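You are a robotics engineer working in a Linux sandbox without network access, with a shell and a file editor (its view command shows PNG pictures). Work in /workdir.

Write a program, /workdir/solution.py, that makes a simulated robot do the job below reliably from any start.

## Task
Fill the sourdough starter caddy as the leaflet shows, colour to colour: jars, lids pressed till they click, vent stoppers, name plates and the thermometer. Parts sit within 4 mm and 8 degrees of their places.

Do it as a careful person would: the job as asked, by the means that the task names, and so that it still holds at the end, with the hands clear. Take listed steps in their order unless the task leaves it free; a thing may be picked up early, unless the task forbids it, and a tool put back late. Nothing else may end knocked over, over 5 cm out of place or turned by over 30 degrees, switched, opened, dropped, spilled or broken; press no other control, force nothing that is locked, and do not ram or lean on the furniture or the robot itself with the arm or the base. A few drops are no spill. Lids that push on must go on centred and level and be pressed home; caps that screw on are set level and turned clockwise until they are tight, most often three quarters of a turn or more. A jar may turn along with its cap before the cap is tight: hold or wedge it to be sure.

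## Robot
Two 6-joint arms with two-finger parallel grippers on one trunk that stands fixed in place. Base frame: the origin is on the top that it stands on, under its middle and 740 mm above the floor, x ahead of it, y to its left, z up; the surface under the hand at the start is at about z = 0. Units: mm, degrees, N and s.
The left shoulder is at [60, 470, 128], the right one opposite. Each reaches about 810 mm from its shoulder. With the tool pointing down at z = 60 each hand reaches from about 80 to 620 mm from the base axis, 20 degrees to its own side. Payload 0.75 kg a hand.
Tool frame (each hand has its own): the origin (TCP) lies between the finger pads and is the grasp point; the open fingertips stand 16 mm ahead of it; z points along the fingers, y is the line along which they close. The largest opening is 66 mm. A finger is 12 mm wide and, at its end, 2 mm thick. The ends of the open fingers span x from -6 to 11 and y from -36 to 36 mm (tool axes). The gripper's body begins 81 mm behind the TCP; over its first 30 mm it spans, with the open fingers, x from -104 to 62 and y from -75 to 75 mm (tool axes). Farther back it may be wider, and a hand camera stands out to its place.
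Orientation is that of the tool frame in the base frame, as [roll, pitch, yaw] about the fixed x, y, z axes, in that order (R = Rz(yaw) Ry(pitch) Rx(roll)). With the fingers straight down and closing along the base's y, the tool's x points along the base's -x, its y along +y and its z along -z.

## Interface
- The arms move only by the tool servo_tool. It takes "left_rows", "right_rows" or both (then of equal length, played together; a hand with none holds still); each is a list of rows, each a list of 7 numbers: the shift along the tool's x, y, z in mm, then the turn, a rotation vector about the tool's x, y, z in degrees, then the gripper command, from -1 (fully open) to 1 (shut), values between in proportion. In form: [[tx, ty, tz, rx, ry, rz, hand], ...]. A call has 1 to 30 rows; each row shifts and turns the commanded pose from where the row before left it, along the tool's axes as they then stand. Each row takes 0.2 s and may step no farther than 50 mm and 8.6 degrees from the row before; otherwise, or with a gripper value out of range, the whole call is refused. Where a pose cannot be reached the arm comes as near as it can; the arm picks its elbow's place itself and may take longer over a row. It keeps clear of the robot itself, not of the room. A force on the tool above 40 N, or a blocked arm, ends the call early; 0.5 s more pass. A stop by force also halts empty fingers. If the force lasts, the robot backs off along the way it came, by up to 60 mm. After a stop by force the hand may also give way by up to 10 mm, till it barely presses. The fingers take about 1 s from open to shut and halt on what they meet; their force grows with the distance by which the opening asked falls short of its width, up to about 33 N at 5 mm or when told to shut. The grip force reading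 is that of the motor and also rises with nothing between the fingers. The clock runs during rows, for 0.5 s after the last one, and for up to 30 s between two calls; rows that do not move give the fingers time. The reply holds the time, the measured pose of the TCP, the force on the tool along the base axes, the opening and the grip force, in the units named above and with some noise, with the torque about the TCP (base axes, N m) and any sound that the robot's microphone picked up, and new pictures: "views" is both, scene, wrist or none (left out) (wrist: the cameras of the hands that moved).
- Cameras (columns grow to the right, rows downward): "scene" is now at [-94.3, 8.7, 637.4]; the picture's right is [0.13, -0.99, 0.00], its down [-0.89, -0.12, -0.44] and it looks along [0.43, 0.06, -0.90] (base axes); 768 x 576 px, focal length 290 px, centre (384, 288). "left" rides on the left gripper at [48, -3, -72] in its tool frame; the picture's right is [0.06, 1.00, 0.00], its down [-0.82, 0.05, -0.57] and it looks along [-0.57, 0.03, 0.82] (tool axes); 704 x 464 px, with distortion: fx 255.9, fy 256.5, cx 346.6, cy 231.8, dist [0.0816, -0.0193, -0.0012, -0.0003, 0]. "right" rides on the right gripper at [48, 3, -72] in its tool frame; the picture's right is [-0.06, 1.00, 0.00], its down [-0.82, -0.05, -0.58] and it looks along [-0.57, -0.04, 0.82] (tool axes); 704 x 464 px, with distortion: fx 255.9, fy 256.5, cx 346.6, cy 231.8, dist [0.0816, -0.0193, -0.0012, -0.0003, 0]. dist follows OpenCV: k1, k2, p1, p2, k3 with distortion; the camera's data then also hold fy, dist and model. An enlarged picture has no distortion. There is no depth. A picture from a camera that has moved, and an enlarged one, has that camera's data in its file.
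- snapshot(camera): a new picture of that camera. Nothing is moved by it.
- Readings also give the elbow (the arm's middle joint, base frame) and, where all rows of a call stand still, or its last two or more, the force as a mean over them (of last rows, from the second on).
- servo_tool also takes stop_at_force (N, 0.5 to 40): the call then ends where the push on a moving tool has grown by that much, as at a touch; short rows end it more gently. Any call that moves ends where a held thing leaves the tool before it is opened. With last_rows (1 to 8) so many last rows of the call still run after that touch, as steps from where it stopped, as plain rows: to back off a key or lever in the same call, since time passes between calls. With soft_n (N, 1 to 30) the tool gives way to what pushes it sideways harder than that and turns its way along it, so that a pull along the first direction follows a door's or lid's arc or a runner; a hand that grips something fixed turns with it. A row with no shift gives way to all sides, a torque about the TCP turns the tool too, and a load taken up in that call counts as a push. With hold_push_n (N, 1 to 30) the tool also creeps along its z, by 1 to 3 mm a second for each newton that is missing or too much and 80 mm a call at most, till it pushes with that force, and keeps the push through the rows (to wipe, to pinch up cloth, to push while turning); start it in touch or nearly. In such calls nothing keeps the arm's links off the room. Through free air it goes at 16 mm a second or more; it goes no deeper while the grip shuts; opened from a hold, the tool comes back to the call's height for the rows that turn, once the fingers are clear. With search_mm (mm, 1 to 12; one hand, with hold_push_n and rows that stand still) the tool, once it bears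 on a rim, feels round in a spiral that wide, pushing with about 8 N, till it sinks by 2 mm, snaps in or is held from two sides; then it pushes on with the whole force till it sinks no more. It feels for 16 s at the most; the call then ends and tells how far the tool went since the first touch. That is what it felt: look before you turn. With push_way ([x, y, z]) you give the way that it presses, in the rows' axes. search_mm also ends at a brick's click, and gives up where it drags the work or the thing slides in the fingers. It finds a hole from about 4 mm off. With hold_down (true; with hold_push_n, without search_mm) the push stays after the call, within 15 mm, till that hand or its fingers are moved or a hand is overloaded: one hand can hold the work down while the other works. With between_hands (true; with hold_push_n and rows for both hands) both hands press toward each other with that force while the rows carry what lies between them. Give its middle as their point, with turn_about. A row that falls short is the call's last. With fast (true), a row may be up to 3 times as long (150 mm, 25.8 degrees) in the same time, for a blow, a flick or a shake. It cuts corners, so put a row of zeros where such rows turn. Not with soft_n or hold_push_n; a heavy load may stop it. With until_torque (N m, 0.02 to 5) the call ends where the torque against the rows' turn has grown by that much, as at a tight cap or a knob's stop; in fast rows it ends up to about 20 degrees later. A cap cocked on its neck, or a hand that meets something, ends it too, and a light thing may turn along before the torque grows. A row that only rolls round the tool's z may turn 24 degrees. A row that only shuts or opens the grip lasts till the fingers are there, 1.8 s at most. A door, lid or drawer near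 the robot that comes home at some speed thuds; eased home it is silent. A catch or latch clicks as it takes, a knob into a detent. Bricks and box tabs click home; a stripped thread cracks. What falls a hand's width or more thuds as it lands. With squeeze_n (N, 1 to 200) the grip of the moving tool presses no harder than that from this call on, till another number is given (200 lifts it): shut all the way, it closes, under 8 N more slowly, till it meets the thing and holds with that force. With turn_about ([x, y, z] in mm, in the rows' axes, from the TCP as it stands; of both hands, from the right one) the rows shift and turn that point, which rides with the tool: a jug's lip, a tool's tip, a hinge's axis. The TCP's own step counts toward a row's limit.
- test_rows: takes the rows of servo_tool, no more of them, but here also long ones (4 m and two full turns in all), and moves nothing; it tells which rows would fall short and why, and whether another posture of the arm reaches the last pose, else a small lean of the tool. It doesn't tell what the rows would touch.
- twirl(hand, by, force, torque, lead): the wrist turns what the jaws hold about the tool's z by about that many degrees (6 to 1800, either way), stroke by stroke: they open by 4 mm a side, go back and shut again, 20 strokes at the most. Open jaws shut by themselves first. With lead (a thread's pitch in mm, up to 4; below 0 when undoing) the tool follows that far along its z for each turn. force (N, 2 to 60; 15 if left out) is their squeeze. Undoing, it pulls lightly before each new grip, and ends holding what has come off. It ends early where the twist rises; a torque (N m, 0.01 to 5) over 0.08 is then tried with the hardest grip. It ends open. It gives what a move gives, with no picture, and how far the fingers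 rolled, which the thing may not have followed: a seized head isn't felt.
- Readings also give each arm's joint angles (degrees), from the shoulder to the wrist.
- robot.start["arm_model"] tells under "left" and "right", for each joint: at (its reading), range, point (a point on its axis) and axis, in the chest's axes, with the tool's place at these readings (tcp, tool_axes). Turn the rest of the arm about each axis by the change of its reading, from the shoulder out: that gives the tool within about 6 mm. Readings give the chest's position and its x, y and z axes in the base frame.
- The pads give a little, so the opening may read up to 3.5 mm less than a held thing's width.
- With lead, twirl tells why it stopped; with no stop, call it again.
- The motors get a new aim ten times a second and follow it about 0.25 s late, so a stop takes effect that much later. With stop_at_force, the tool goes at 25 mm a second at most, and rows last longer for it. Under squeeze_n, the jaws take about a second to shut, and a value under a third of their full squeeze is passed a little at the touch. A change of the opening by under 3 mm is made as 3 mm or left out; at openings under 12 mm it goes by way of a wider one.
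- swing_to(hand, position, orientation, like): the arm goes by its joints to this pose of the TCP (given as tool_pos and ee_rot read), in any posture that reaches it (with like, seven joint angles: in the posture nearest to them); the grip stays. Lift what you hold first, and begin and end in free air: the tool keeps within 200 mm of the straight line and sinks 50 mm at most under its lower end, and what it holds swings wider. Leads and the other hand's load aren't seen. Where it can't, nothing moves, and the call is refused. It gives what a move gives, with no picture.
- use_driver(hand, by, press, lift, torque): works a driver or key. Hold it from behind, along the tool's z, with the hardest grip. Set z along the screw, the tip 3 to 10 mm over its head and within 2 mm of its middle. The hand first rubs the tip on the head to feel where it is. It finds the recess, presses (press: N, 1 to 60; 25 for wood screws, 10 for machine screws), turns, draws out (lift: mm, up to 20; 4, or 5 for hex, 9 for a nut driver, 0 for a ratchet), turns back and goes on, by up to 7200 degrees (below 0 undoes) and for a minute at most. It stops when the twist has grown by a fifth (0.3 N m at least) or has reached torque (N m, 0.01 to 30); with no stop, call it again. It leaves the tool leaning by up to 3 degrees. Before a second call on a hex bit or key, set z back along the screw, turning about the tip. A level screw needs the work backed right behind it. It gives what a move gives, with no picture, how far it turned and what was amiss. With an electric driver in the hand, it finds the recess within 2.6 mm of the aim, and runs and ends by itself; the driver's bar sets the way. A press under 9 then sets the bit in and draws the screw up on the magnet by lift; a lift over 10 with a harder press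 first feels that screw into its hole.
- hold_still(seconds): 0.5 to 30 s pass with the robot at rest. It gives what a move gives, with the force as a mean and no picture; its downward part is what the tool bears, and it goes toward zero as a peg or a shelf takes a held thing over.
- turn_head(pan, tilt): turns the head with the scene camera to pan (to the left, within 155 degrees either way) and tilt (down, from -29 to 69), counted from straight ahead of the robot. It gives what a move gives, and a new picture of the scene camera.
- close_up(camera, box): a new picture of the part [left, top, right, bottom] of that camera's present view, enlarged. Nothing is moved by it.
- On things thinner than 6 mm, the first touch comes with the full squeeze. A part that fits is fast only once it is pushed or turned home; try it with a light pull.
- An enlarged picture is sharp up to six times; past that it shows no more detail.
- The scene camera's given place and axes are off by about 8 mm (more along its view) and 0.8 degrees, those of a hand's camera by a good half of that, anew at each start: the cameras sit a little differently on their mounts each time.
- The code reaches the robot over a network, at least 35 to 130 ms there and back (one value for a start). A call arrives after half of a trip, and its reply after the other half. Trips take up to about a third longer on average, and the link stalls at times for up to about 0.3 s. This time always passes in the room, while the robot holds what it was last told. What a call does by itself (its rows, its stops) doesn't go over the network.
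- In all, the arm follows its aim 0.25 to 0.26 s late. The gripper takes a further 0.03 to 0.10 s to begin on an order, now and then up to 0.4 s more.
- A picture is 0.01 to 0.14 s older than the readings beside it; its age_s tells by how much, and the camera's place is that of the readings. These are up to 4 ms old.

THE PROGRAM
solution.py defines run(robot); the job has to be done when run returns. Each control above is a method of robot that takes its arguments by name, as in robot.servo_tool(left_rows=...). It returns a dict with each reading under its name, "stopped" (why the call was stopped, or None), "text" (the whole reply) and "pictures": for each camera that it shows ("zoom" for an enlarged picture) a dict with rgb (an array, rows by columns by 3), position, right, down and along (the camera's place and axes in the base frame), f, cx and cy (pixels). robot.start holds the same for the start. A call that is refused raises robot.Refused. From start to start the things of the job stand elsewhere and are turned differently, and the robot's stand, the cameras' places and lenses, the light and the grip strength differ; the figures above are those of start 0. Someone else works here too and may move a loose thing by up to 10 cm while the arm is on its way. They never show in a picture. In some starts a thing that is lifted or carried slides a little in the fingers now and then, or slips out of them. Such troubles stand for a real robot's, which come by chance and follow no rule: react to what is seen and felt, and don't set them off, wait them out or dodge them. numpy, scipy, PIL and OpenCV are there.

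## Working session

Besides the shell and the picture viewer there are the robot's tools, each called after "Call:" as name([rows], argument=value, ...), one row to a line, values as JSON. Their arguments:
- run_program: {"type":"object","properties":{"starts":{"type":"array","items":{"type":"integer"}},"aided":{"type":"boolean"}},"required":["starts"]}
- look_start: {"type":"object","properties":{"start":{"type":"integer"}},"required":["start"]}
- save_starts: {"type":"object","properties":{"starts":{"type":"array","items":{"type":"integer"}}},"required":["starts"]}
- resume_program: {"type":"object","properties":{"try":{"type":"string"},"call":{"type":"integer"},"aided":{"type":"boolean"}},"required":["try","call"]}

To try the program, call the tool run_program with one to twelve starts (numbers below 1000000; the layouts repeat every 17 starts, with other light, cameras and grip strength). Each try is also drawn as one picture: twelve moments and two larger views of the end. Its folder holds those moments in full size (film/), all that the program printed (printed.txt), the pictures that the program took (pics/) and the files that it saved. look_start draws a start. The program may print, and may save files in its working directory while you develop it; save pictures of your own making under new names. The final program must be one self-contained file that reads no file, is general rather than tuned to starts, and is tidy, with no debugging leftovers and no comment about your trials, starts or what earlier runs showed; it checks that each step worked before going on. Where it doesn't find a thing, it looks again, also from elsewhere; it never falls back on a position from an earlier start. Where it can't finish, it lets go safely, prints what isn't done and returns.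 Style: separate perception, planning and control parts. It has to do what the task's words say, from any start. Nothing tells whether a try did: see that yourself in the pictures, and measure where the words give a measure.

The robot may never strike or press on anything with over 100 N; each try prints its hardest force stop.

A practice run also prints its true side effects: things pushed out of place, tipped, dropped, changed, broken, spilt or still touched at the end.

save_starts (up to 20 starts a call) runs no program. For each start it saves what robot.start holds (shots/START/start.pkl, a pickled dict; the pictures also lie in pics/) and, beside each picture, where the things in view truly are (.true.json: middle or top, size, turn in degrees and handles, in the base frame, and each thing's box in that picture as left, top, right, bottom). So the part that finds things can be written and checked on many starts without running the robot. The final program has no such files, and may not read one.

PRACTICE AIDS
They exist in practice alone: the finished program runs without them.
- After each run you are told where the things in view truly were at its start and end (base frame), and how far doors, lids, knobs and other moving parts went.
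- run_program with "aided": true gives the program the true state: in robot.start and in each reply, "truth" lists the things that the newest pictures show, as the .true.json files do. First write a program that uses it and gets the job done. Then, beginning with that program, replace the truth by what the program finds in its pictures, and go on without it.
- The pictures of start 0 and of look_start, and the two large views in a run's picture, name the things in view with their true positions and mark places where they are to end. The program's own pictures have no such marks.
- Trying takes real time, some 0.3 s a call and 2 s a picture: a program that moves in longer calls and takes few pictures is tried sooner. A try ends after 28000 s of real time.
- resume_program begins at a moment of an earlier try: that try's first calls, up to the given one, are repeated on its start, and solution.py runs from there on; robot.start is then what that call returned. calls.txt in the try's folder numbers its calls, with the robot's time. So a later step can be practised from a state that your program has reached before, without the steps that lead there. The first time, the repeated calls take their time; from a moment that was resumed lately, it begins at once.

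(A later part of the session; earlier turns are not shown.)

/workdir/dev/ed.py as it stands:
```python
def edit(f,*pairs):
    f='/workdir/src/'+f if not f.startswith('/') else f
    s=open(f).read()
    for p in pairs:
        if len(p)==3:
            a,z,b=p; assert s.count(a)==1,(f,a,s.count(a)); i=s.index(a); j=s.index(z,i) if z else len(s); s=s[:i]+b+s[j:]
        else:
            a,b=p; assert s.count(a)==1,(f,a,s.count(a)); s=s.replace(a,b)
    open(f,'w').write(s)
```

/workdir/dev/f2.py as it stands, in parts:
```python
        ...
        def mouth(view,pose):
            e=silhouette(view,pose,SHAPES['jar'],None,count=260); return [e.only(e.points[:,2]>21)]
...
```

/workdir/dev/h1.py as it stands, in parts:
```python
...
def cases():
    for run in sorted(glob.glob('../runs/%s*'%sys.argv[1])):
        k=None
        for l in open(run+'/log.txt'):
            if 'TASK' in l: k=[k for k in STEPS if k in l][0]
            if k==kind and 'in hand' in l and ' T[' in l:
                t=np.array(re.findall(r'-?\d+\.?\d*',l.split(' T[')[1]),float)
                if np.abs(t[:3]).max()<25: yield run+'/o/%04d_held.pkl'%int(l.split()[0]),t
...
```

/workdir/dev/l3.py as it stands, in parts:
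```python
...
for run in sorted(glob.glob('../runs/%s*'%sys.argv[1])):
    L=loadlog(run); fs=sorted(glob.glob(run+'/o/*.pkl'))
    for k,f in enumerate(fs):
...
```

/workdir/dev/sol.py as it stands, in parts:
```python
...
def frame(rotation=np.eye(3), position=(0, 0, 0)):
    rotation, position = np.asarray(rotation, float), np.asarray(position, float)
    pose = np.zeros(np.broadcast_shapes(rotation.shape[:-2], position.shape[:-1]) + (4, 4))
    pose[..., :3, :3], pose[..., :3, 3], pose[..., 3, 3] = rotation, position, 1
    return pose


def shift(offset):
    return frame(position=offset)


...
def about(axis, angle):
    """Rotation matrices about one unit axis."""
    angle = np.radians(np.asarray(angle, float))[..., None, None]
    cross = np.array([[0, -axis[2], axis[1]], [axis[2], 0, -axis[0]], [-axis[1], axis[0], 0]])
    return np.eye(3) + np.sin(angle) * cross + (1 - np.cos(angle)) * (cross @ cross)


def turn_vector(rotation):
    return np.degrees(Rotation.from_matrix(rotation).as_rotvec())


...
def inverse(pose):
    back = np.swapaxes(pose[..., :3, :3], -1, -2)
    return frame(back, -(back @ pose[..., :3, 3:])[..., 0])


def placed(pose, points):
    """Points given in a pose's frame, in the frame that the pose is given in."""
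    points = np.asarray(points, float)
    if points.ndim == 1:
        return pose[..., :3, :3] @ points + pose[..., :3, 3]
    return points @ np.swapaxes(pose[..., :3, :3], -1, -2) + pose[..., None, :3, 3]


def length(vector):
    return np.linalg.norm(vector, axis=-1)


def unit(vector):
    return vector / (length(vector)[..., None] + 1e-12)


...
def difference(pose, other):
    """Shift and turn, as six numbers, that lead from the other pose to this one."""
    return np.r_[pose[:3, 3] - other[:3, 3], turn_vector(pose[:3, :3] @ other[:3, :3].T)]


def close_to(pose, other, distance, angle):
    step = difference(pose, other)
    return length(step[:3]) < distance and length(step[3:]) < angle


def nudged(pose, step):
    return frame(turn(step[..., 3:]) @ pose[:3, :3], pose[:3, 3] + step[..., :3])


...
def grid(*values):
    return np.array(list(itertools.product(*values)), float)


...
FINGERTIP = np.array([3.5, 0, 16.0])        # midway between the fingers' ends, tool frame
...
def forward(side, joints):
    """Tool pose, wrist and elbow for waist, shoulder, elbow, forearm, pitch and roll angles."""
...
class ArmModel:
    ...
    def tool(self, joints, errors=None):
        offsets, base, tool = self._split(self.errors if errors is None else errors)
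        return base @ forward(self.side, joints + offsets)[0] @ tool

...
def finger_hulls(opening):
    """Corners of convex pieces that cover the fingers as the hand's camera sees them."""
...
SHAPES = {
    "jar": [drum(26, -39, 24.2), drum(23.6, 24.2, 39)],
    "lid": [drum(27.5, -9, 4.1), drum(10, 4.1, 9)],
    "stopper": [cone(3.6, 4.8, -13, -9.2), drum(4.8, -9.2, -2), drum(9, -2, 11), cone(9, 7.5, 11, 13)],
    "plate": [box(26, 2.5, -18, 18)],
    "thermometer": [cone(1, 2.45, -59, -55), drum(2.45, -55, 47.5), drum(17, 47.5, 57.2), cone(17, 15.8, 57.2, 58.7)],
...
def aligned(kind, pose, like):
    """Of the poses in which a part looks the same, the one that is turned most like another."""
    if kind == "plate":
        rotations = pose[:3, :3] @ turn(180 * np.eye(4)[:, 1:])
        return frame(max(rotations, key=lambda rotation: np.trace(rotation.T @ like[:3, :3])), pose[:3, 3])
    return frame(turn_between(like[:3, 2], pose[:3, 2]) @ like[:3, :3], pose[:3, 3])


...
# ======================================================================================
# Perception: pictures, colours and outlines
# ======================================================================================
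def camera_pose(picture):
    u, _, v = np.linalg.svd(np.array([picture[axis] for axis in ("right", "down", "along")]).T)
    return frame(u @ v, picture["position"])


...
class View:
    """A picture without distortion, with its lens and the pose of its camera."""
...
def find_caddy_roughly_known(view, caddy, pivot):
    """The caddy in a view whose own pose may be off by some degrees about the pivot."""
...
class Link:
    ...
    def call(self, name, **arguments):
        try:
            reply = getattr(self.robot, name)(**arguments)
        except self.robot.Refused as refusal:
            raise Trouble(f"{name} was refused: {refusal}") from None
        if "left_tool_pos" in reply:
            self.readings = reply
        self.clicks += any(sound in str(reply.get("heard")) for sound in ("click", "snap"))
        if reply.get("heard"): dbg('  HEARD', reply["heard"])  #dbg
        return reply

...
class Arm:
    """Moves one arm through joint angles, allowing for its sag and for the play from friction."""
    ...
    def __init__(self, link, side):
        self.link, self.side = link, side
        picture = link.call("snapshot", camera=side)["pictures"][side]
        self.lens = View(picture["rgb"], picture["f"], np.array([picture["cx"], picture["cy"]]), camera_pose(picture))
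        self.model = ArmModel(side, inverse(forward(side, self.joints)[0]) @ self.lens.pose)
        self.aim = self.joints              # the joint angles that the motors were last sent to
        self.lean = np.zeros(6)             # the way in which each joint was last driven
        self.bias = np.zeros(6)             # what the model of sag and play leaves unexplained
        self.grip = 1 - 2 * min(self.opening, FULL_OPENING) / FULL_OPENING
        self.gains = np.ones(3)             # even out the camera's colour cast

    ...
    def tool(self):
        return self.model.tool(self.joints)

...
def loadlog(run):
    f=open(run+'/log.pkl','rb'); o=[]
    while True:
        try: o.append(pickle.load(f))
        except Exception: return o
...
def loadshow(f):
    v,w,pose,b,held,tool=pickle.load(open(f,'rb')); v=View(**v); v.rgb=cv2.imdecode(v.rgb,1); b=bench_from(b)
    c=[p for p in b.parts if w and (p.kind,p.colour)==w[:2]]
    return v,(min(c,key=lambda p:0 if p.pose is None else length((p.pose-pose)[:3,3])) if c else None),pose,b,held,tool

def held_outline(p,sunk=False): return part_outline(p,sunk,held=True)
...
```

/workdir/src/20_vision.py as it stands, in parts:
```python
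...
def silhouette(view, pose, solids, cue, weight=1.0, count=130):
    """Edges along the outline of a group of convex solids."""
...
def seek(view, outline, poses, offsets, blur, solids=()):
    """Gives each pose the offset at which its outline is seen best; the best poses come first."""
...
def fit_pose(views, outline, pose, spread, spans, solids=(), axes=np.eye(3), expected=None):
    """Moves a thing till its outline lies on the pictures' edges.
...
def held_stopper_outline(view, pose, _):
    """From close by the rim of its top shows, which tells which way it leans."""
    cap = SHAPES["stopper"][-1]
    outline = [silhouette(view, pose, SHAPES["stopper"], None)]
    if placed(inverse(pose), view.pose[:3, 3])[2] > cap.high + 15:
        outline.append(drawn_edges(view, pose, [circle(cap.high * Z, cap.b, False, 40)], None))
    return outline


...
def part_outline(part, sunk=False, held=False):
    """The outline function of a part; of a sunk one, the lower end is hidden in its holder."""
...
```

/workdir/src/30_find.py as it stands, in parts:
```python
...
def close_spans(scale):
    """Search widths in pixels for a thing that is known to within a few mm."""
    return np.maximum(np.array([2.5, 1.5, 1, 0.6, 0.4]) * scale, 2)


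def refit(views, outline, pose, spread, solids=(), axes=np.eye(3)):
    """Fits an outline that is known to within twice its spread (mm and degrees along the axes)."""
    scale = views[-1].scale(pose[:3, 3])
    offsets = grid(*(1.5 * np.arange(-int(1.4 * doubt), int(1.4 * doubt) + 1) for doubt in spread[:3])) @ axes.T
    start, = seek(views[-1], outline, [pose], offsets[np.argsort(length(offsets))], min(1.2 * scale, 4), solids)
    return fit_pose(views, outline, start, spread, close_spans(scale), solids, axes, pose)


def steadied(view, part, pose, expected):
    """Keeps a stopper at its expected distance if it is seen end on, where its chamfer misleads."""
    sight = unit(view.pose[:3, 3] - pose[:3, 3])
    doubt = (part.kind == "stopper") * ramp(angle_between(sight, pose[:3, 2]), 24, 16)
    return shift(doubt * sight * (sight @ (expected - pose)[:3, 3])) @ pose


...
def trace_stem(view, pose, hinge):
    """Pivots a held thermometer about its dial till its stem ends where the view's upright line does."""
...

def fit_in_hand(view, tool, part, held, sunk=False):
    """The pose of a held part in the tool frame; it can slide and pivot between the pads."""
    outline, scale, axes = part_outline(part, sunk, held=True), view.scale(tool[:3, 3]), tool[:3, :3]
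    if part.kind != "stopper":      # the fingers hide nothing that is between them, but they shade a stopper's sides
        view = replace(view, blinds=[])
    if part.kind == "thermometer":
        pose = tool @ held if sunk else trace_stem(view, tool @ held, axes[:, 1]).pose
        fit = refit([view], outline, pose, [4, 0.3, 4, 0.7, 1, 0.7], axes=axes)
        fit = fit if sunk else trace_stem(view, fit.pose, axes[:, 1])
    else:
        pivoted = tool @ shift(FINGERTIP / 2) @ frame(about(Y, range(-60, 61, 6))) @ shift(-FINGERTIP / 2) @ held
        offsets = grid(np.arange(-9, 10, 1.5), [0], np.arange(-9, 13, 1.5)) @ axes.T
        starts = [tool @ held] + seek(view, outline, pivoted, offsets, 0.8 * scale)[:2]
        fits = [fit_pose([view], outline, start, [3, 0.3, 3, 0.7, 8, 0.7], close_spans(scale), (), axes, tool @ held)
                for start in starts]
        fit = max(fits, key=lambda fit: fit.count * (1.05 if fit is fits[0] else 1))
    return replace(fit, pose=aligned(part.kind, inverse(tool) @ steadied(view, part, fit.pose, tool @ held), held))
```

View /workdir/v/a.png

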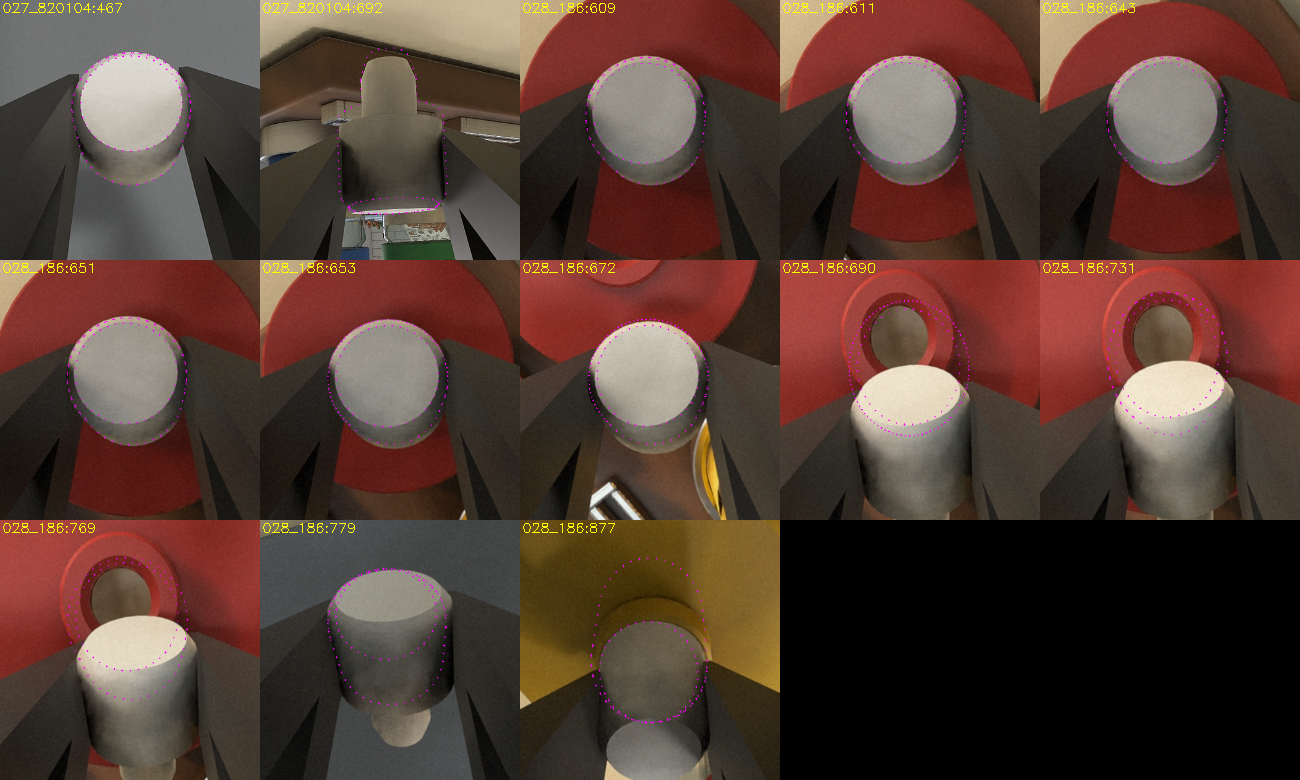

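```bash
cd /workdir/dev; cat > _e.py <<'EOF'
from ed import edit
edit('20_vision.py',
('''    outline = [silhouette(view, pose, SHAPES["stopper"], None)]
''','''    outline = [silhouette(view, pose, SHAPES["stopper"], cue, 0.5) for cue in ("white or neutral", None)]
'''))
edit('30_find.py',
('''def fit_in_hand(''',None,'''def fit_slid(view, outline, tool, pose, reach):
    """Fits a held part that may have pivoted between the pads, and slid down by up to a reach."""
    scale, axes = view.scale(tool[:3, 3]), tool[:3, :3]
    pads, level = placed(tool, FINGERTIP / 2), unit(np.cross(axes[:, 1], Z))
    pivoted = shift(pads) @ frame(about(axes[:, 1], range(-64, 65, 8))) @ shift(-pads) @ pose
    offsets = grid(np.arange(-9, 10, 1.5), np.arange(-9, reach + 1, 1.5)) @ [level, np.cross(axes[:, 1], level)]
    fits = [fit_pose([view], outline, start, [3, 0.3, 3, 0.7, 8, 0.7], close_spans(scale), (), axes, pose)
            for start in [pose] + seek(view, outline, pivoted, offsets, 0.8 * scale)[:8]]
    return max(fits, key=lambda fit: fit.count / (fit.in_sight + 20) + 0.04 * (fit is fits[0])
               + 0.04 * close_to(fit.pose, pose, 6, 15))


def fit_in_hand(view, tool, part, held, sunk=False):
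    """The pose of a held part in the tool frame."""
    outline, axes = part_outline(part, sunk, held=True), tool[:3, :3]
    if part.kind != "stopper":      # the fingers hide nothing that is between them, but they shade a stopper's sides
        view = replace(view, blinds=[])
    if part.kind == "thermometer":
        pose = tool @ held if sunk else trace_stem(view, tool @ held, axes[:, 1]).pose
        fit = refit([view], outline, pose, [4, 0.3, 4, 0.7, 1, 0.7], axes=axes)
        fit = fit if sunk else trace_stem(view, fit.pose, axes[:, 1])
    else:
        fit = fit_slid(view, outline, tool, tool @ held, 39 if part.kind == "jar" else 12)
    return replace(fit, pose=aligned(part.kind, inverse(tool) @ steadied(view, part, fit.pose, tool @ held), held))

'''))
EOF
python3 _e.py; ../build.sh; python3 h2.py stopper 027,028_start186 | tail -30
```

```text
027_820104:467   0.79>0.89 [ -1.9   0.1  -1.4   0.2 -15.    0.2] 15/15
028_186:609 S 0.92>1.00 [ -1.3  -0.1  -0.7  -0.1 -12.4  -0.2] 12/nan
028_186:611   0.89>1.00 [ -1.3  -0.1  -0.7  -0.3 -12.2  -0.4] 13/nan
028_186:643   0.92>1.00 [ -1.7  -0.   -0.9  -0.4 -14.8  -0.7] 10/nan
028_186:651 S 0.92>1.00 [ -1.3  -0.   -0.7  -0.3 -12.5  -0.7] 12/nan
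028_186:653   0.81>0.95 [ -2.   -0.1  -1.1   0.  -16.9  -0.8] 12/nan
028_186:670 S 0.77>0.91 [ -1.6  -0.1  -0.9   0.3 -16.6  -0.8] 15/nan
028_186:672   0.88>0.95 [ -2.6  -0.   -1.4   0.4 -19.1  -0.9] 17/nan
028_186:779   0.56>0.69 [ -3.3  -0.1   3.3   0.5 -17.6  -0.6] 18/nan
sunk 0 156 support old/new [0.43 0.48 0.89] [0.59 0.77 0.96] tilt err [ 0.8   4.44 11.92] [0.39 0.81 1.02] pos [2.35 3.81 5.47] [2.38 3.55 5.72]
sunk 1 46 support old/new [0.47 0.55 1.  ] [0.63 0.65 0.97] tilt err [0.66 3.53 6.03] [0.42 0.74 2.16] pos [2.08 2.88 3.79] [2.06 2.78 4.15]
s/fit 0.3256409144637608
```

View /workdir/v/a.png

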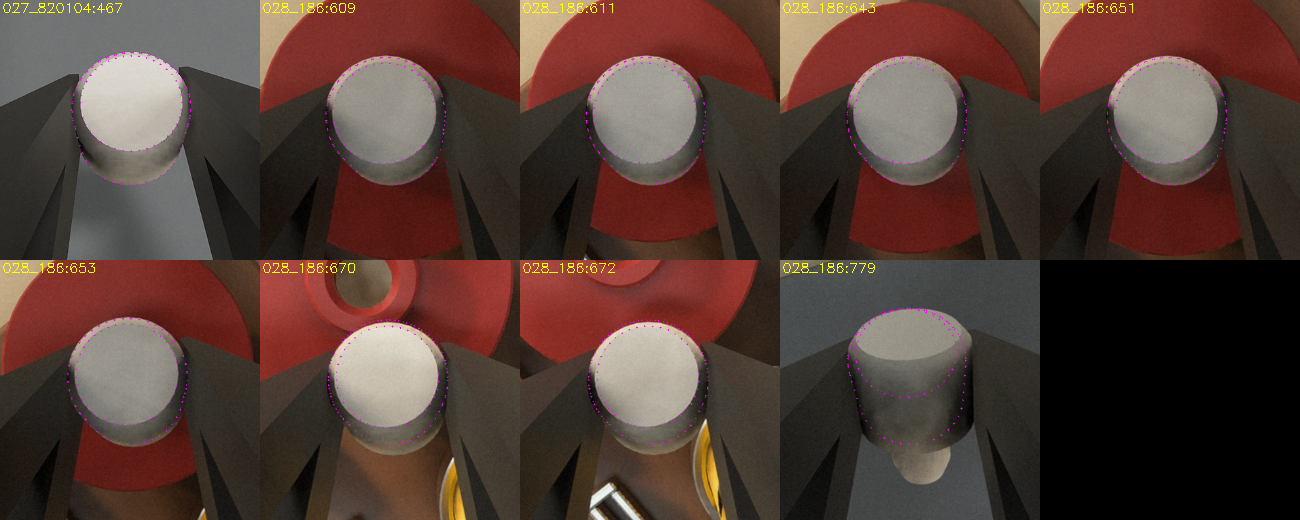

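```bash
cd /workdir/dev; cat > _t.py <<'EOF'
from sol import *
ims=[]
for c in (692,750,779):
    v,p,pose,b,held,tool=loadshow('../runs/028_start186/o/%04d_held.pkl'%c); outline=held_outline(p); pose=tool@held
    scale, axes = v.scale(tool[:3, 3]), tool[:3, :3]
    pads, level = placed(tool, FINGERTIP / 2), unit(np.cross(axes[:, 1], Z))
    pivoted = shift(pads) @ frame(about(axes[:, 1], range(-64, 65, 8))) @ shift(-pads) @ pose
    offsets = grid(np.arange(-9, 10, 1.5), np.arange(-9, 13, 1.5)) @ [level, np.cross(axes[:, 1], level)]
    print(c,np.cross(axes[:, 1], level))
    for k,s in enumerate([pose]+seek(v,outline,pivoted,offsets,.8*scale)):
        f=fit_pose([v],outline,s,[3,.3,3,.7,8,.7],close_spans(scale),(),axes,pose); g=fit_pose([v],outline,s,[3,1,3,4,8,4],close_spans(scale),(),axes)
        print(difference(inverse(tool)@s,held)[[0,2,4]],'%.2f %.0f'%(f.support,f.in_sight),difference(inverse(tool)@f.pose,held),'%.2f %.0f'%(g.support,g.in_sight),difference(inverse(tool)@g.pose,held)) if c==692 or g.support>.8 else 0
EOF
python3 _t.py
```

```text
692 [ 0. -0. -1.]
[ 0. -0.  0.] 0.69 85 [ 0.4  0.  -4.2  0.  -7.2  0. ] 0.73 85 [ 0.3  0.1 -3.8 -0.6 -6.8 -0.1]
[ -7.4  10.8 -32. ] 0.61 82 [ 0.1  0.3 -1.1  0.3 -6.   0.2] 0.60 85 [ -8.3  -0.6   8.1   0.1 -48.9   0.2]
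[ -9.2   8.2 -40. ] 0.65 75 [ -2.3   0.   -1.2   0.1 -20.6   0.1] 0.70 79 [ -8.8  -0.1   7.   -0.6 -52.7  -1.2]
[ -7.1   3.8 -48. ] 0.68 75 [ -2.4   0.1  -1.8   0.1 -23.    0. ] 0.72 78 [ -7.4   0.2   3.2  -0.4 -55.5  -0.4]
[-10.    8.6 -56. ] 0.60 76 [ -3.8  -0.1   0.5  -0.2 -26.9  -0.3] 0.75 81 [ -9.5   0.2   8.3  -0.4 -54.1   0. ]
[ -9.1   3.4 -64. ] 0.61 76 [ -4.   -0.3   0.4  -0.2 -28.3  -0.2] 0.74 73 [ -6.    0.3  -0.6  -0.8 -57.7  -0.4]
[ 4.7 12.4 24. ] 0.51 103 [ 4.7  0.1  1.   0.  -5.   0. ] 0.61 95 [ 4.9  0.3 13.7  0.3 31.5 -0.5]
[ -5.8   9.9 -24. ] 0.64 88 [-0.5  0.2 -0.9  0.2 -9.2  0.1] 0.58 85 [ -8.2  -0.1   8.2   0.4 -39.4   0.1]
[ 8.5 10.1 40. ] 0.49 89 [ 6.5  0.   3.1 -0.1 11.8 -0. ] 0.66 87 [11.2 -0.2 10.9  0.2 51.   0.2]
[ 7.6 10.9 32. ] 0.55 115 [ 6.1  0.   2.3  0.1 -6.9  0. ] 0.59 96 [ 8.4 -0.2 15.6 -2.1 46.8  1. ]
[ -6.    9.7 -16. ] 0.65 79 [ -2.4   0.1   2.1   0.2 -14.8   0.1] 0.63 85 [ -6.5  -0.4   7.5   0.5 -25.4   0.5]
[-2.8 11.8  0. ] 0.56 79 [ -1.8  -0.    1.8   0.  -12.7   0. ] 0.48 100 [-3.6 -0.2 11.  -0.8 -2.4 -0.5]
[ 2.2 12.3 16. ] 0.55 84 [ 4.3 -0.1  2.8 -0.1  7.6 -0. ] 0.56 89 [ 1.6  0.1 13.  -0.3 19.1 -0.1]
[-4.  11.8 -8. ] 0.64 87 [ -1.8   0.    3.    0.1 -10.3   0.1] 0.65 89 [ -6.2  -0.2   9.8  -0.1 -19.1  -0.5]
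[ 3.  11.8  8. ] 0.55 98 [ 2.8  0.1  4.4  0.1 -9.4  0. ] 0.55 107 [ 3.4  0.1 11.3  0.4  5.9 -0.3]
[ 8.8 10.7 48. ] 0.54 100 [ 6.5  0.1  6.2 -0.   7.7  0. ] 0.65 86 [11.1 -0.2 11.   0.4 51.   0.3]
[11.4  8.8 56. ] 0.43 115 [ 7.3 -0.   1.9  0.  -4.9 -0. ] 0.70 81 [13.5 -0.1  6.5  0.8 53.3  0.1]
[ 8.5  8.1 64. ] 0.62 89 [ 7.4 -0.1  1.1 -0.2  9.  -0. ] 0.59 92 [ 8.  -0.3 10.2  0.6 75.7  0.2]
750 [ 0. -0. -1.]
779 [-0.  0. -1.]
```

```bash
cd /workdir/dev; cat > _e.py <<'EOF'
from ed import edit
edit('30_find.py',('close_spans(scale), (), axes, pose)\n            for start','close_spans(scale), axes=axes)\n            for start'))
EOF
python3 _e.py; ../build.sh; python3 h2.py stopper 027,028_start186 | tail -22 > /tmp/a.txt & S=.45 python3 h2.py jar 027,028_start186 | tail -45; wait; cat /tmp/a.txt
```

```text
027_167:213   0.44>0.45 [-0.1  0.  -1.3 -0.1 -0.1 -0. ] 1/1
028_186:127   0.10>0.85 [ 7.1  0.2 38.1 -0.1  1.2  0. ] 1/nan
028_186:129   0.14>0.79 [ 7.   0.2 37.9 -0.   0.8  0. ] 1/nan
028_186:132   0.09>0.75 [ 8.   0.1 37.5 -0.   2.   0. ] 1/nan
028_186:139 S 0.19>0.81 [ 7.2  0.1 37.2  0.   0.6 -0. ] 1/nan
028_186:141   0.08>0.77 [ 7.8  0.  37.  -0.   1.8  0. ] 0/nan
028_186:148 S 0.16>0.79 [ 7.5  0.  36.6 -0.   1.1  0. ] 0/nan
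028_186:150   0.21>0.77 [ 7.7  0.1 36.5  0.   1.6 -0. ] 0/nan
028_186:157 S 0.16>0.79 [ 7.6  0.1 35.9 -0.   1.   0. ] 1/nan
028_186:159   0.26>0.76 [ 7.7  0.1 35.9  0.   1.5 -0. ] 0/nan
028_186:167 S 0.21>0.81 [ 7.7  0.2 33.2 -0.2  1.   0. ] 1/nan
028_186:169   0.19>0.79 [ 7.6  0.1 33.1 -0.   1.2  0. ] 0/nan
028_186:177 S 0.22>0.81 [ 7.4  0.  32.2  0.   0.6 -0. ] 1/nan
028_186:179   0.27>0.76 [ 7.2  0.1 32.2  0.   0.6 -0. ] 0/nan
028_186:189 S 0.21>0.81 [ 7.2  0.1 31.4 -0.   0.7  0. ] 0/nan
028_186:191   0.28>0.78 [ 6.2  0.1 31.5  0.  -0.6 -0. ] 1/nan
028_186:198 S 0.27>0.81 [ 6.8  0.1 31.1 -0.   0.3  0. ] 0/nan
028_186:200   0.30>0.78 [ 6.6  0.  31.2  0.1  0.1 -0. ] 0/nan
028_186:209 S 0.24>0.82 [ 6.8  0.  30.7 -0.1  0.6  0. ] 1/nan
028_186:211   0.27>0.75 [ 6.4  0.  30.8  0.1  0.1 -0. ] 1/nan
028_186:219 S 0.20>0.82 [ 6.5  0.2 30.3 -0.3  0.4  0. ] 1/nan
028_186:221   0.29>0.79 [ 6.1  0.2 30.4 -0.1 -0.3  0. ] 1/nan
028_186:229 S 0.22>0.82 [ 6.5  0.1 29.9 -0.   0.4  0. ] 1/nan
028_186:233   0.32>0.82 [ 3.   0.2 30.6 -0.2 -4.7  0. ] 3/nan
028_186:235   0.15>0.84 [ 3.1  0.1 30.7 -0.1 -4.7  0. ] 2/nan
028_186:239   0.12>0.79 [ 8.7  0.  27.9  0.   4.8 -0. ] 2/nan
028_186:241   0.12>0.75 [ 8.7  0.  28.1  0.   4.8 -0. ] 4/nan
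sunk 0 132 support old/new [0.09 0.17 0.7 ] [0.52 0.59 0.74] tilt err [0.44 0.84 1.09] [0.38 0.78 1.07] pos [1.89 3.44 6.94] [1.89 3.44 6.94]
sunk 1 50 support old/new [0.16 0.19 0.68] [0.53 0.59 0.79] tilt err [0.46 1.06 2.2 ] [0.47 1.33 2.03] pos [1.71 2.14 3.49] [1.73 2.14 3.49]
s/fit 0.23871967687711612
027_820104:467   0.79>0.89 [ -1.9   0.1  -1.4   0.2 -15.    0.2] 15/15
028_186:609 S 0.92>1.00 [ -1.3  -0.1  -0.7  -0.1 -12.4  -0.2] 12/nan
028_186:611   0.89>1.00 [ -1.3  -0.1  -0.7  -0.3 -12.2  -0.4] 13/nan
028_186:643   0.92>1.00 [ -1.7  -0.   -0.9  -0.4 -14.8  -0.7] 10/nan
028_186:651 S 0.92>1.00 [ -1.3  -0.   -0.7  -0.3 -12.5  -0.7] 12/nan
028_186:653   0.81>0.95 [ -2.   -0.1  -1.1   0.  -16.9  -0.8] 12/nan
028_186:670 S 0.77>0.75 [ -8.5  -0.5  10.6   0.8 -35.   -1.5] 34/nan
028_186:672   0.88>0.89 [ -2.4   0.   -1.3   0.3 -18.3  -0.9] 16/nan
028_186:690 S 0.57>0.77 [-10.3   0.    8.1   2.4 -55.1  -2.2] 54/nan
028_186:692   0.54>0.81 [ -7.4   0.1   3.2   2.5 -55.6  -2. ] 57/nan
028_186:713   0.57>0.69 [ -7.2   0.2   2.9   3.  -59.4  -2.1] 59/nan
028_186:733   0.48>0.70 [ -8.6   0.1   6.6   2.6 -57.7  -2.2] 58/nan
028_186:773   0.57>0.69 [ -9.3   0.2   8.6   2.4 -55.3  -2. ] 58/nan
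028_186:779   0.56>0.68 [ -5.1  -0.    3.7   1.6 -43.8  -1.2] 44/nan
sunk 0 156 support old/new [0.43 0.48 0.89] [0.61 0.8  0.96] tilt err [ 0.8   4.44 11.92] [0.39 0.81 1.02] pos [2.35 3.81 5.47] [2.38 3.55 5.72]
sunk 1 46 support old/new [0.47 0.55 1.  ] [0.58 0.65 0.97] tilt err [0.66 3.53 6.03] [0.42 0.74 2.16] pos [2.08 2.88 3.79] [2.06 2.78 4.15]
s/fit 0.3282717242099271
```

```bash
cd /workdir/dev; cat > _e.py <<'EOF'
from ed import edit
edit('30_find.py',('def fit_slid(','def fit_in_hand(','''def fit_slid(view, outline, tool, pose, reach):
    """Fits a held part that may have pivoted between the pads, and slid down by up to a reach."""
    scale, axes = view.scale(tool[:3, 3]), tool[:3, :3]
    pads, level = placed(tool, FINGERTIP / 2), unit(np.cross(axes[:, 1], Z))

    def pivoted(angles):
        return shift(pads) @ frame(about(axes[:, 1], angles)) @ shift(-pads) @ pose

    def merit(fit):
        return fit.count / (fit.in_sight + 20) + 0.04 * (fit is fits[0]) + 0.04 * close_to(fit.pose, pose, 6, 20)

    offsets = grid(np.arange(-9, 10, 1.5), np.arange(-9, reach + 1, 1.5)) @ [level, np.cross(axes[:, 1], level)]
    starts = [*pivoted([0, -16, 16]), *seek(view, outline, pivoted(range(-64, 65, 8)), offsets, 0.8 * scale)[:7]]
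    fits = [fit_pose([view], outline, start, [3, 0.3, 3, 0.7, 8, 0.7], close_spans(scale), axes=axes)
            for start in starts]
    return max(fits, key=merit)


'''),('39 if part.kind','42 if part.kind'))
EOF
python3 _e.py; ../build.sh; (python3 h2.py stopper 022,023,027,028 | grep -v 028_186 | tail -32 ; S=.45 python3 h2.py jar 022,023 | tail ) > /tmp/a.txt & S=.55 python3 h2.py lid 023,027 | tail -25;  S=.55 python3 h2.py plate 023,027 | tail -25; wait; cat /tmp/a.txt
```

```text
023_139:342   0.78>0.77 [ -0.5   0.1  -0.4   1.4 -49.3   0.4] 49/49
027_159:241   0.52>0.52 [ 0.  -0.   0.5  0.4 -1.4 -0. ] 2/0
sunk 0 211 support old/new [0.56 0.62 0.85] [0.57 0.62 0.85] tilt err [0.39 0.89 1.64] [0.39 0.91 1.72] pos [2.16 3.57 4.57] [2.14 3.57 4.57]
sunk 1 69 support old/new [0.63 0.64 0.88] [0.63 0.64 0.88] tilt err [0.24 0.56 0.84] [0.24 0.63 0.84] pos [2.11 2.73 2.95] [2.11 2.73 2.95]
s/fit 0.17070924724851336
023_144:540   0.60>0.86 [ -8.4  -0.    6.4  -0.  -12.1  -0.1] 12/1
027_158:567   0.49>0.49 [-0.   0.   0.1  0.  -0.1 -0. ] 1/1
027_162:690   0.65>0.95 [ -3.4   0.1  -2.3   0.2 -11.5  -0.3] 11/0
027_162:692   0.56>0.86 [-4.8 -0.   7.3 -0.  -1.6 -0. ] 1/0
027_820104:791   0.83>0.85 [-0.1 -0.   8.   0.1  0.2  0.1] 0/1
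sunk 0 230 support old/new [0.61 0.78 0.93] [0.75 0.78 0.93] tilt err [0.51 0.91 1.35] [0.52 0.92 1.56] pos [1.42 2.86 5.14] [1.43 2.95 6.39]
sunk 1 73 support old/new [0.64 0.74 0.95] [0.62 0.74 0.96] tilt err [1.07 1.96 3.69] [1.   2.45 3.69] pos [1.28 2.16 2.69] [1.27 2.16 2.69]
s/fit 0.1149236014967311
027_820104:467   0.79>0.89 [ -1.9   0.1  -1.4   0.2 -15.    0.2] 15/15
sunk 0 439 support old/new [0.3  0.47 0.9 ] [0.7  0.82 0.96] tilt err [ 0.69  3.77 10.88] [0.4  0.79 1.15] pos [2.2  3.72 8.29] [2.13 3.43 5.28]
sunk 1 129 support old/new [0.49 0.73 1.  ] [0.61 0.87 0.97] tilt err [ 0.51  2.74 10.49] [0.44 0.79 1.34] pos [2.03 2.78 3.51] [2.02 2.71 3.61]
s/fit 0.3809065655083724
sunk 0 148 support old/new [0.47 0.51 0.72] [0.5  0.57 0.73] tilt err [0.41 0.88 1.09] [0.4  0.86 1.21] pos [1.86 3.46 6.66] [1.84 3.46 6.66]
sunk 1 49 support old/new [0.53 0.59 0.68] [0.6  0.62 0.76] tilt err [0.52 1.1  2.63] [0.54 1.44 1.98] pos [1.78 2.37 2.78] [1.73 2.31 2.66]
s/fit 0.27009049163857085
```

```bash
cd /workdir/dev; S=.55 python3 h2.py plate 023_start144,027_start162,027_start158,027_start820104,028 | tail -25
```

```text
023_144:540   0.60>0.86 [ -8.4  -0.    6.4  -0.  -12.1  -0.1] 12/1
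027_158:567   0.49>0.49 [-0.   0.   0.1  0.  -0.1 -0. ] 1/1
027_162:690   0.65>0.95 [ -3.4   0.1  -2.3   0.2 -11.5  -0.3] 11/0
027_162:692   0.56>0.86 [-4.8 -0.   7.3 -0.  -1.6 -0. ] 1/0
027_820104:791   0.83>0.85 [-0.1 -0.   8.   0.1  0.2  0.1] 0/1
sunk 0 201 support old/new [0.6  0.79 0.93] [0.75 0.8  0.93] tilt err [0.48 0.87 1.07] [ 0.48  0.95 11.03] pos [1.56 3.81 5.04] [1.68 4.22 9.62]
sunk 1 63 support old/new [0.69 0.82 0.96] [0.7  0.82 0.96] tilt err [1.29 1.9  2.  ] [1.29 2.78 3.13] pos [1.48 2.13 2.59] [1.46 2.13 2.59]
s/fit 0.11162694024317192
```

View /workdir/v/a.png

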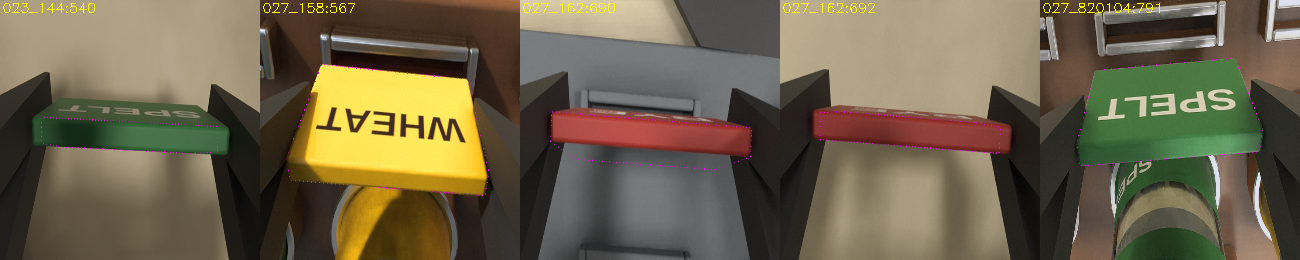

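```bash
cd /workdir/dev; cat > _e.py <<'EOF'
from ed import edit
edit('30_find.py',('def fit_slid(','def fit_in_hand(','''def fit_slid(view, kind, outline, tool, pose):
    """Fits a held part that may have pivoted between the pads and slid down, a jar as far as its mouth."""
    scale, axes = view.scale(tool[:3, 3]), tool[:3, :3]
    pads, level = placed(tool, FINGERTIP / 2), unit(np.cross(axes[:, 1], Z))
    expected = pose if kind == "plate" else None        # seen edge on, a plate fits in many ways

    def pivoted(angles):
        return shift(pads) @ frame(about(axes[:, 1], angles)) @ shift(-pads) @ pose

    def merit(fit):
        return fit.count / (fit.in_sight + 20) + 0.04 * (fit is fits[0]) + 0.04 * close_to(fit.pose, pose, 6, 20)

    slides = grid(np.arange(-9, 10, 1.5), np.arange(-9, 43 if kind == "jar" else 13, 1.5))
    offsets = slides @ [level, np.cross(axes[:, 1], level)]
    starts = [*pivoted([0, -16, 16]), *seek(view, outline, pivoted(range(-64, 65, 8)), offsets, 0.8 * scale)[:7]]
    fits = [fit_pose([view], outline, start, [3, 0.3, 3, 0.7, 8, 0.7], close_spans(scale), (), axes, expected)
            for start in starts]
    return max(fits, key=merit)


'''),('fit_slid(view, outline, tool, tool @ held, 42 if part.kind == "jar" else 12)','fit_slid(view, part.kind, outline, tool, tool @ held)'))
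EOF
python3 _e.py; ../build.sh; S=.55 python3 h2.py plate 022,023 | tail -25 &  S=.55 python3 h2.py plate 027,028 | tail -25; wait
cat > k1.py <<'EOF'
# collect calibration views: (view, caddy prior) with errors=0
from sol import *
import re
out=[]
for run in sorted(glob.glob('../runs/02[78]_*')):
    L=loadlog(run); T=open(run+'/log.txt').read().split('\n')
    calls=[l for l in open(run+'/calls.txt')]
    print(run,calls[22][:200]); break
EOF
python3 k1.py; ls ../runs/028_start183/pics | wc -l; python3 -c "
import json;print(json.load(open('../runs/028_start183/pics/024_zoom.json')))"
```

```text
sunk 0 181 support old/new [0.74 0.78 0.93] [0.75 0.78 0.94] tilt err [0.55 0.92 1.3 ] [0.55 0.92 1.42] pos [1.36 2.78 5.43] [1.36 2.81 5.43]
sunk 1 54 support old/new [0.65 0.78 0.95] [0.64 0.79 0.96] tilt err [1.13 2.09 2.56] [1.1  1.91 2.56] pos [1.36 2.09 2.72] [1.37 2.09 2.72]
s/fit 0.11266313816638703
027_158:567   0.49>0.49 [-0.   0.   0.1  0.  -0.1 -0. ] 1/1
027_820104:791   0.83>0.84 [-0.1 -0.1  7.9  0.1  0.1  0.1] 0/1
sunk 0 252 support old/new [0.7  0.79 0.93] [0.75 0.79 0.93] tilt err [0.46 0.91 1.3 ] [0.48 0.93 1.9 ] pos [1.42 2.51 4.75] [1.42 2.51 4.75]
sunk 1 82 support old/new [0.67 0.82 0.95] [0.7  0.82 0.96] tilt err [1.03 1.98 3.77] [1.06 2.09 3.77] pos [1.37 2.07 2.54] [1.28 2.07 2.54]
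s/fit 0.11031191291923295
../runs/027_start155 23 33.6 s servo_tool

876
{'position': [259.9, 27.3, 221.3], 'right': [0.8743, 0.4853, 0.0029], 'down': [0.3953, -0.7156, 0.5759], 'along': [0.2816, -0.5023, -0.8176], 'f': 376.0, 'cx': 345.3, 'cy': 292.7, 'age_s': 0.037}
```

```bash
cd /workdir/dev; cat > k1.py <<'EOF'
# collect calibration views (posed with zero arm errors)
from sol import *
import re
out=[]; num=lambda s:np.array(re.findall(r'-?\d+\.?\d*',s),float)
for run in sorted(glob.glob('../runs/02[378]_*')):
    L=loadlog(run); T=open(run+'/log.txt').read().split('\n')
    pics={tuple(json.load(open(f))['position'])+(json.load(open(f))['age_s'],):f[:-5]+'.png' for f in sorted(glob.glob(run+'/pics/*_zoom.json'))[:160]}
    first=sorted(glob.glob(run+'/o/*.pkl'))[0]; caddy=loadshow(first)[3].caddy; side=None; done=set()
    for l in T:
        if ' TASK ' in l: break
        w=l.split()
        if len(w)<3: continue
        if w[2]=='fingers':
            side=L[int(w[0])][1]['camera']; d=num(l[l.index('['):]); n=0
            k=[r for nme,kw,r in L[:4] if nme=='snapshot' and kw['camera']==side][0]
            A=Arm.__new__(Arm); A.side=side; A.link=type('L',(),{})(); A.link.readings=k if 'left_tool_pos' in k else L[0][2]
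            cam=inverse(nudged(np.eye(4),d))@inverse(forward(side,A.joints)[0])@camera_pose(k['pictures'][side])
        if w[2]=='gains': g=num(l[l.index('['):l.index(']')])
        if w[2]=='errors': done.add(side)
        if w[2]=='cal' and side not in done:
            c=int(w[0]); p=L[c][2]['pictures']['zoom']; A.link.readings=L[c][2] if 'left_tool_pos' in L[c][2] else L[c-1][2]; n+=1
            f=[v for k,v in pics.items() if length(np.array(k[:3])-p['position'])<.11]
            if not f: continue
            tool=forward(side,A.joints)[0]
            out.append((run[8:],side,n,f[-1] if n==1 else f[0],g,p['f'],np.array([p['cx'],p['cy']])-.5,tool,cam,caddy,float(l[l.index(']')+1:].split()[1])))
pickle.dump(out,open('cal.pkl','wb')); print(len(out))
EOF
cat > k2.py <<'EOF'
from sol import *
n=bad=0; t0=time.time(); D=[]
for run,side,k,f,g,foc,c,tool,cam,caddy,count in pickle.load(open('cal.pkl','rb'))[int(sys.argv[1])::2]:
    if k==5 or (k>4 and '183' not in run): continue
    v=View(cv2.transform(cv2.imread(f)[...,::-1].copy(),np.diag(g)),foc,c,tool@cam,[placed(tool,h) for h in finger_hulls(66)])
    fit=find_caddy_roughly_known(v,caddy,tool[:3,3]); n+=1
    S=fit.pose@inverse(caddy); d=np.r_[placed(S,tool[:3,3])-tool[:3,3],turn_vector(S[:3,:3])]
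    if fit.support<.75: bad+=1; print(run,side,k,'%.2f %.0f/%.0f'%(fit.support,fit.count,count),d)
    else: D.append(d)
print(bad,n,(time.time()-t0)/n,np.min(D,0),np.max(D,0))
EOF
python3 k1.py; python3 k2.py 0 & python3 k2.py 1; wait
```

```text
263
028_start171 right 3 0.33 103/322 [ 2.5  4.3 -3.4  0.3  4.  -1. ]
028_start174 right 3 0.43 123/254 [-2.7 -8.2  5.1 12.  -3.7  4.5]
028_start181 left 1 0.11 36/365 [ 2.7 -3.7 -7.7 -6.8 -8.  -0.6]
028_start181 left 3 0.12 41/319 [ 0.5 -7.6 -4.9 -3.7  4.1  0.3]
028_start183 left 1 0.45 206/204 [-14.7   9.3  -8.2  -3.    2.5  -0.4]
028_start183 left 3 0.16 32/32 [ 5.4  3.7 16.  -1.8  1.8  0.4]
028_start183 left 7 0.16 44/251 [ 6.8 -3.4 10.1  1.9  3.1  0.3]
7 67 0.23818570108556036 [-21.4 -14.5 -11.1  -3.7  -4.3  -5.4] [11.5 18.7  6.5  3.8  3.7  7.8]
028_start171 left 2 0.27 80/250 [ 1.7  1.6  0.4 -0.4  0.6  1.6]
028_start171 right 2 0.30 92/280 [ 1.3  6.2 -1.2  1.2  3.8 -0.4]
028_start181 left 2 0.09 32/242 [ 3.5  0.5 -4.5  6.7  0.2  1.5]
028_start181 left 4 0.17 57/269 [-2.1 -5.9  0.4 -6.4 -6.2 -3. ]
028_start183 left 2 0.22 43/42 [ 6.7  5.4 12.8 -1.4  3.2  0.8]
028_start183 left 4 0.45 184/188 [-12.8   9.2 -16.9  -2.9   1.7   0.4]
028_start183 left 8 0.19 37/206 [16.4  2.2 12.5  3.5  6.4 -8.8]
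7 68 0.24275067623923807 [-23.7 -14.9  -7.9  -4.7  -5.5  -5.6] [13.8 19.7  7.6  3.2  3.6  7.3]
```

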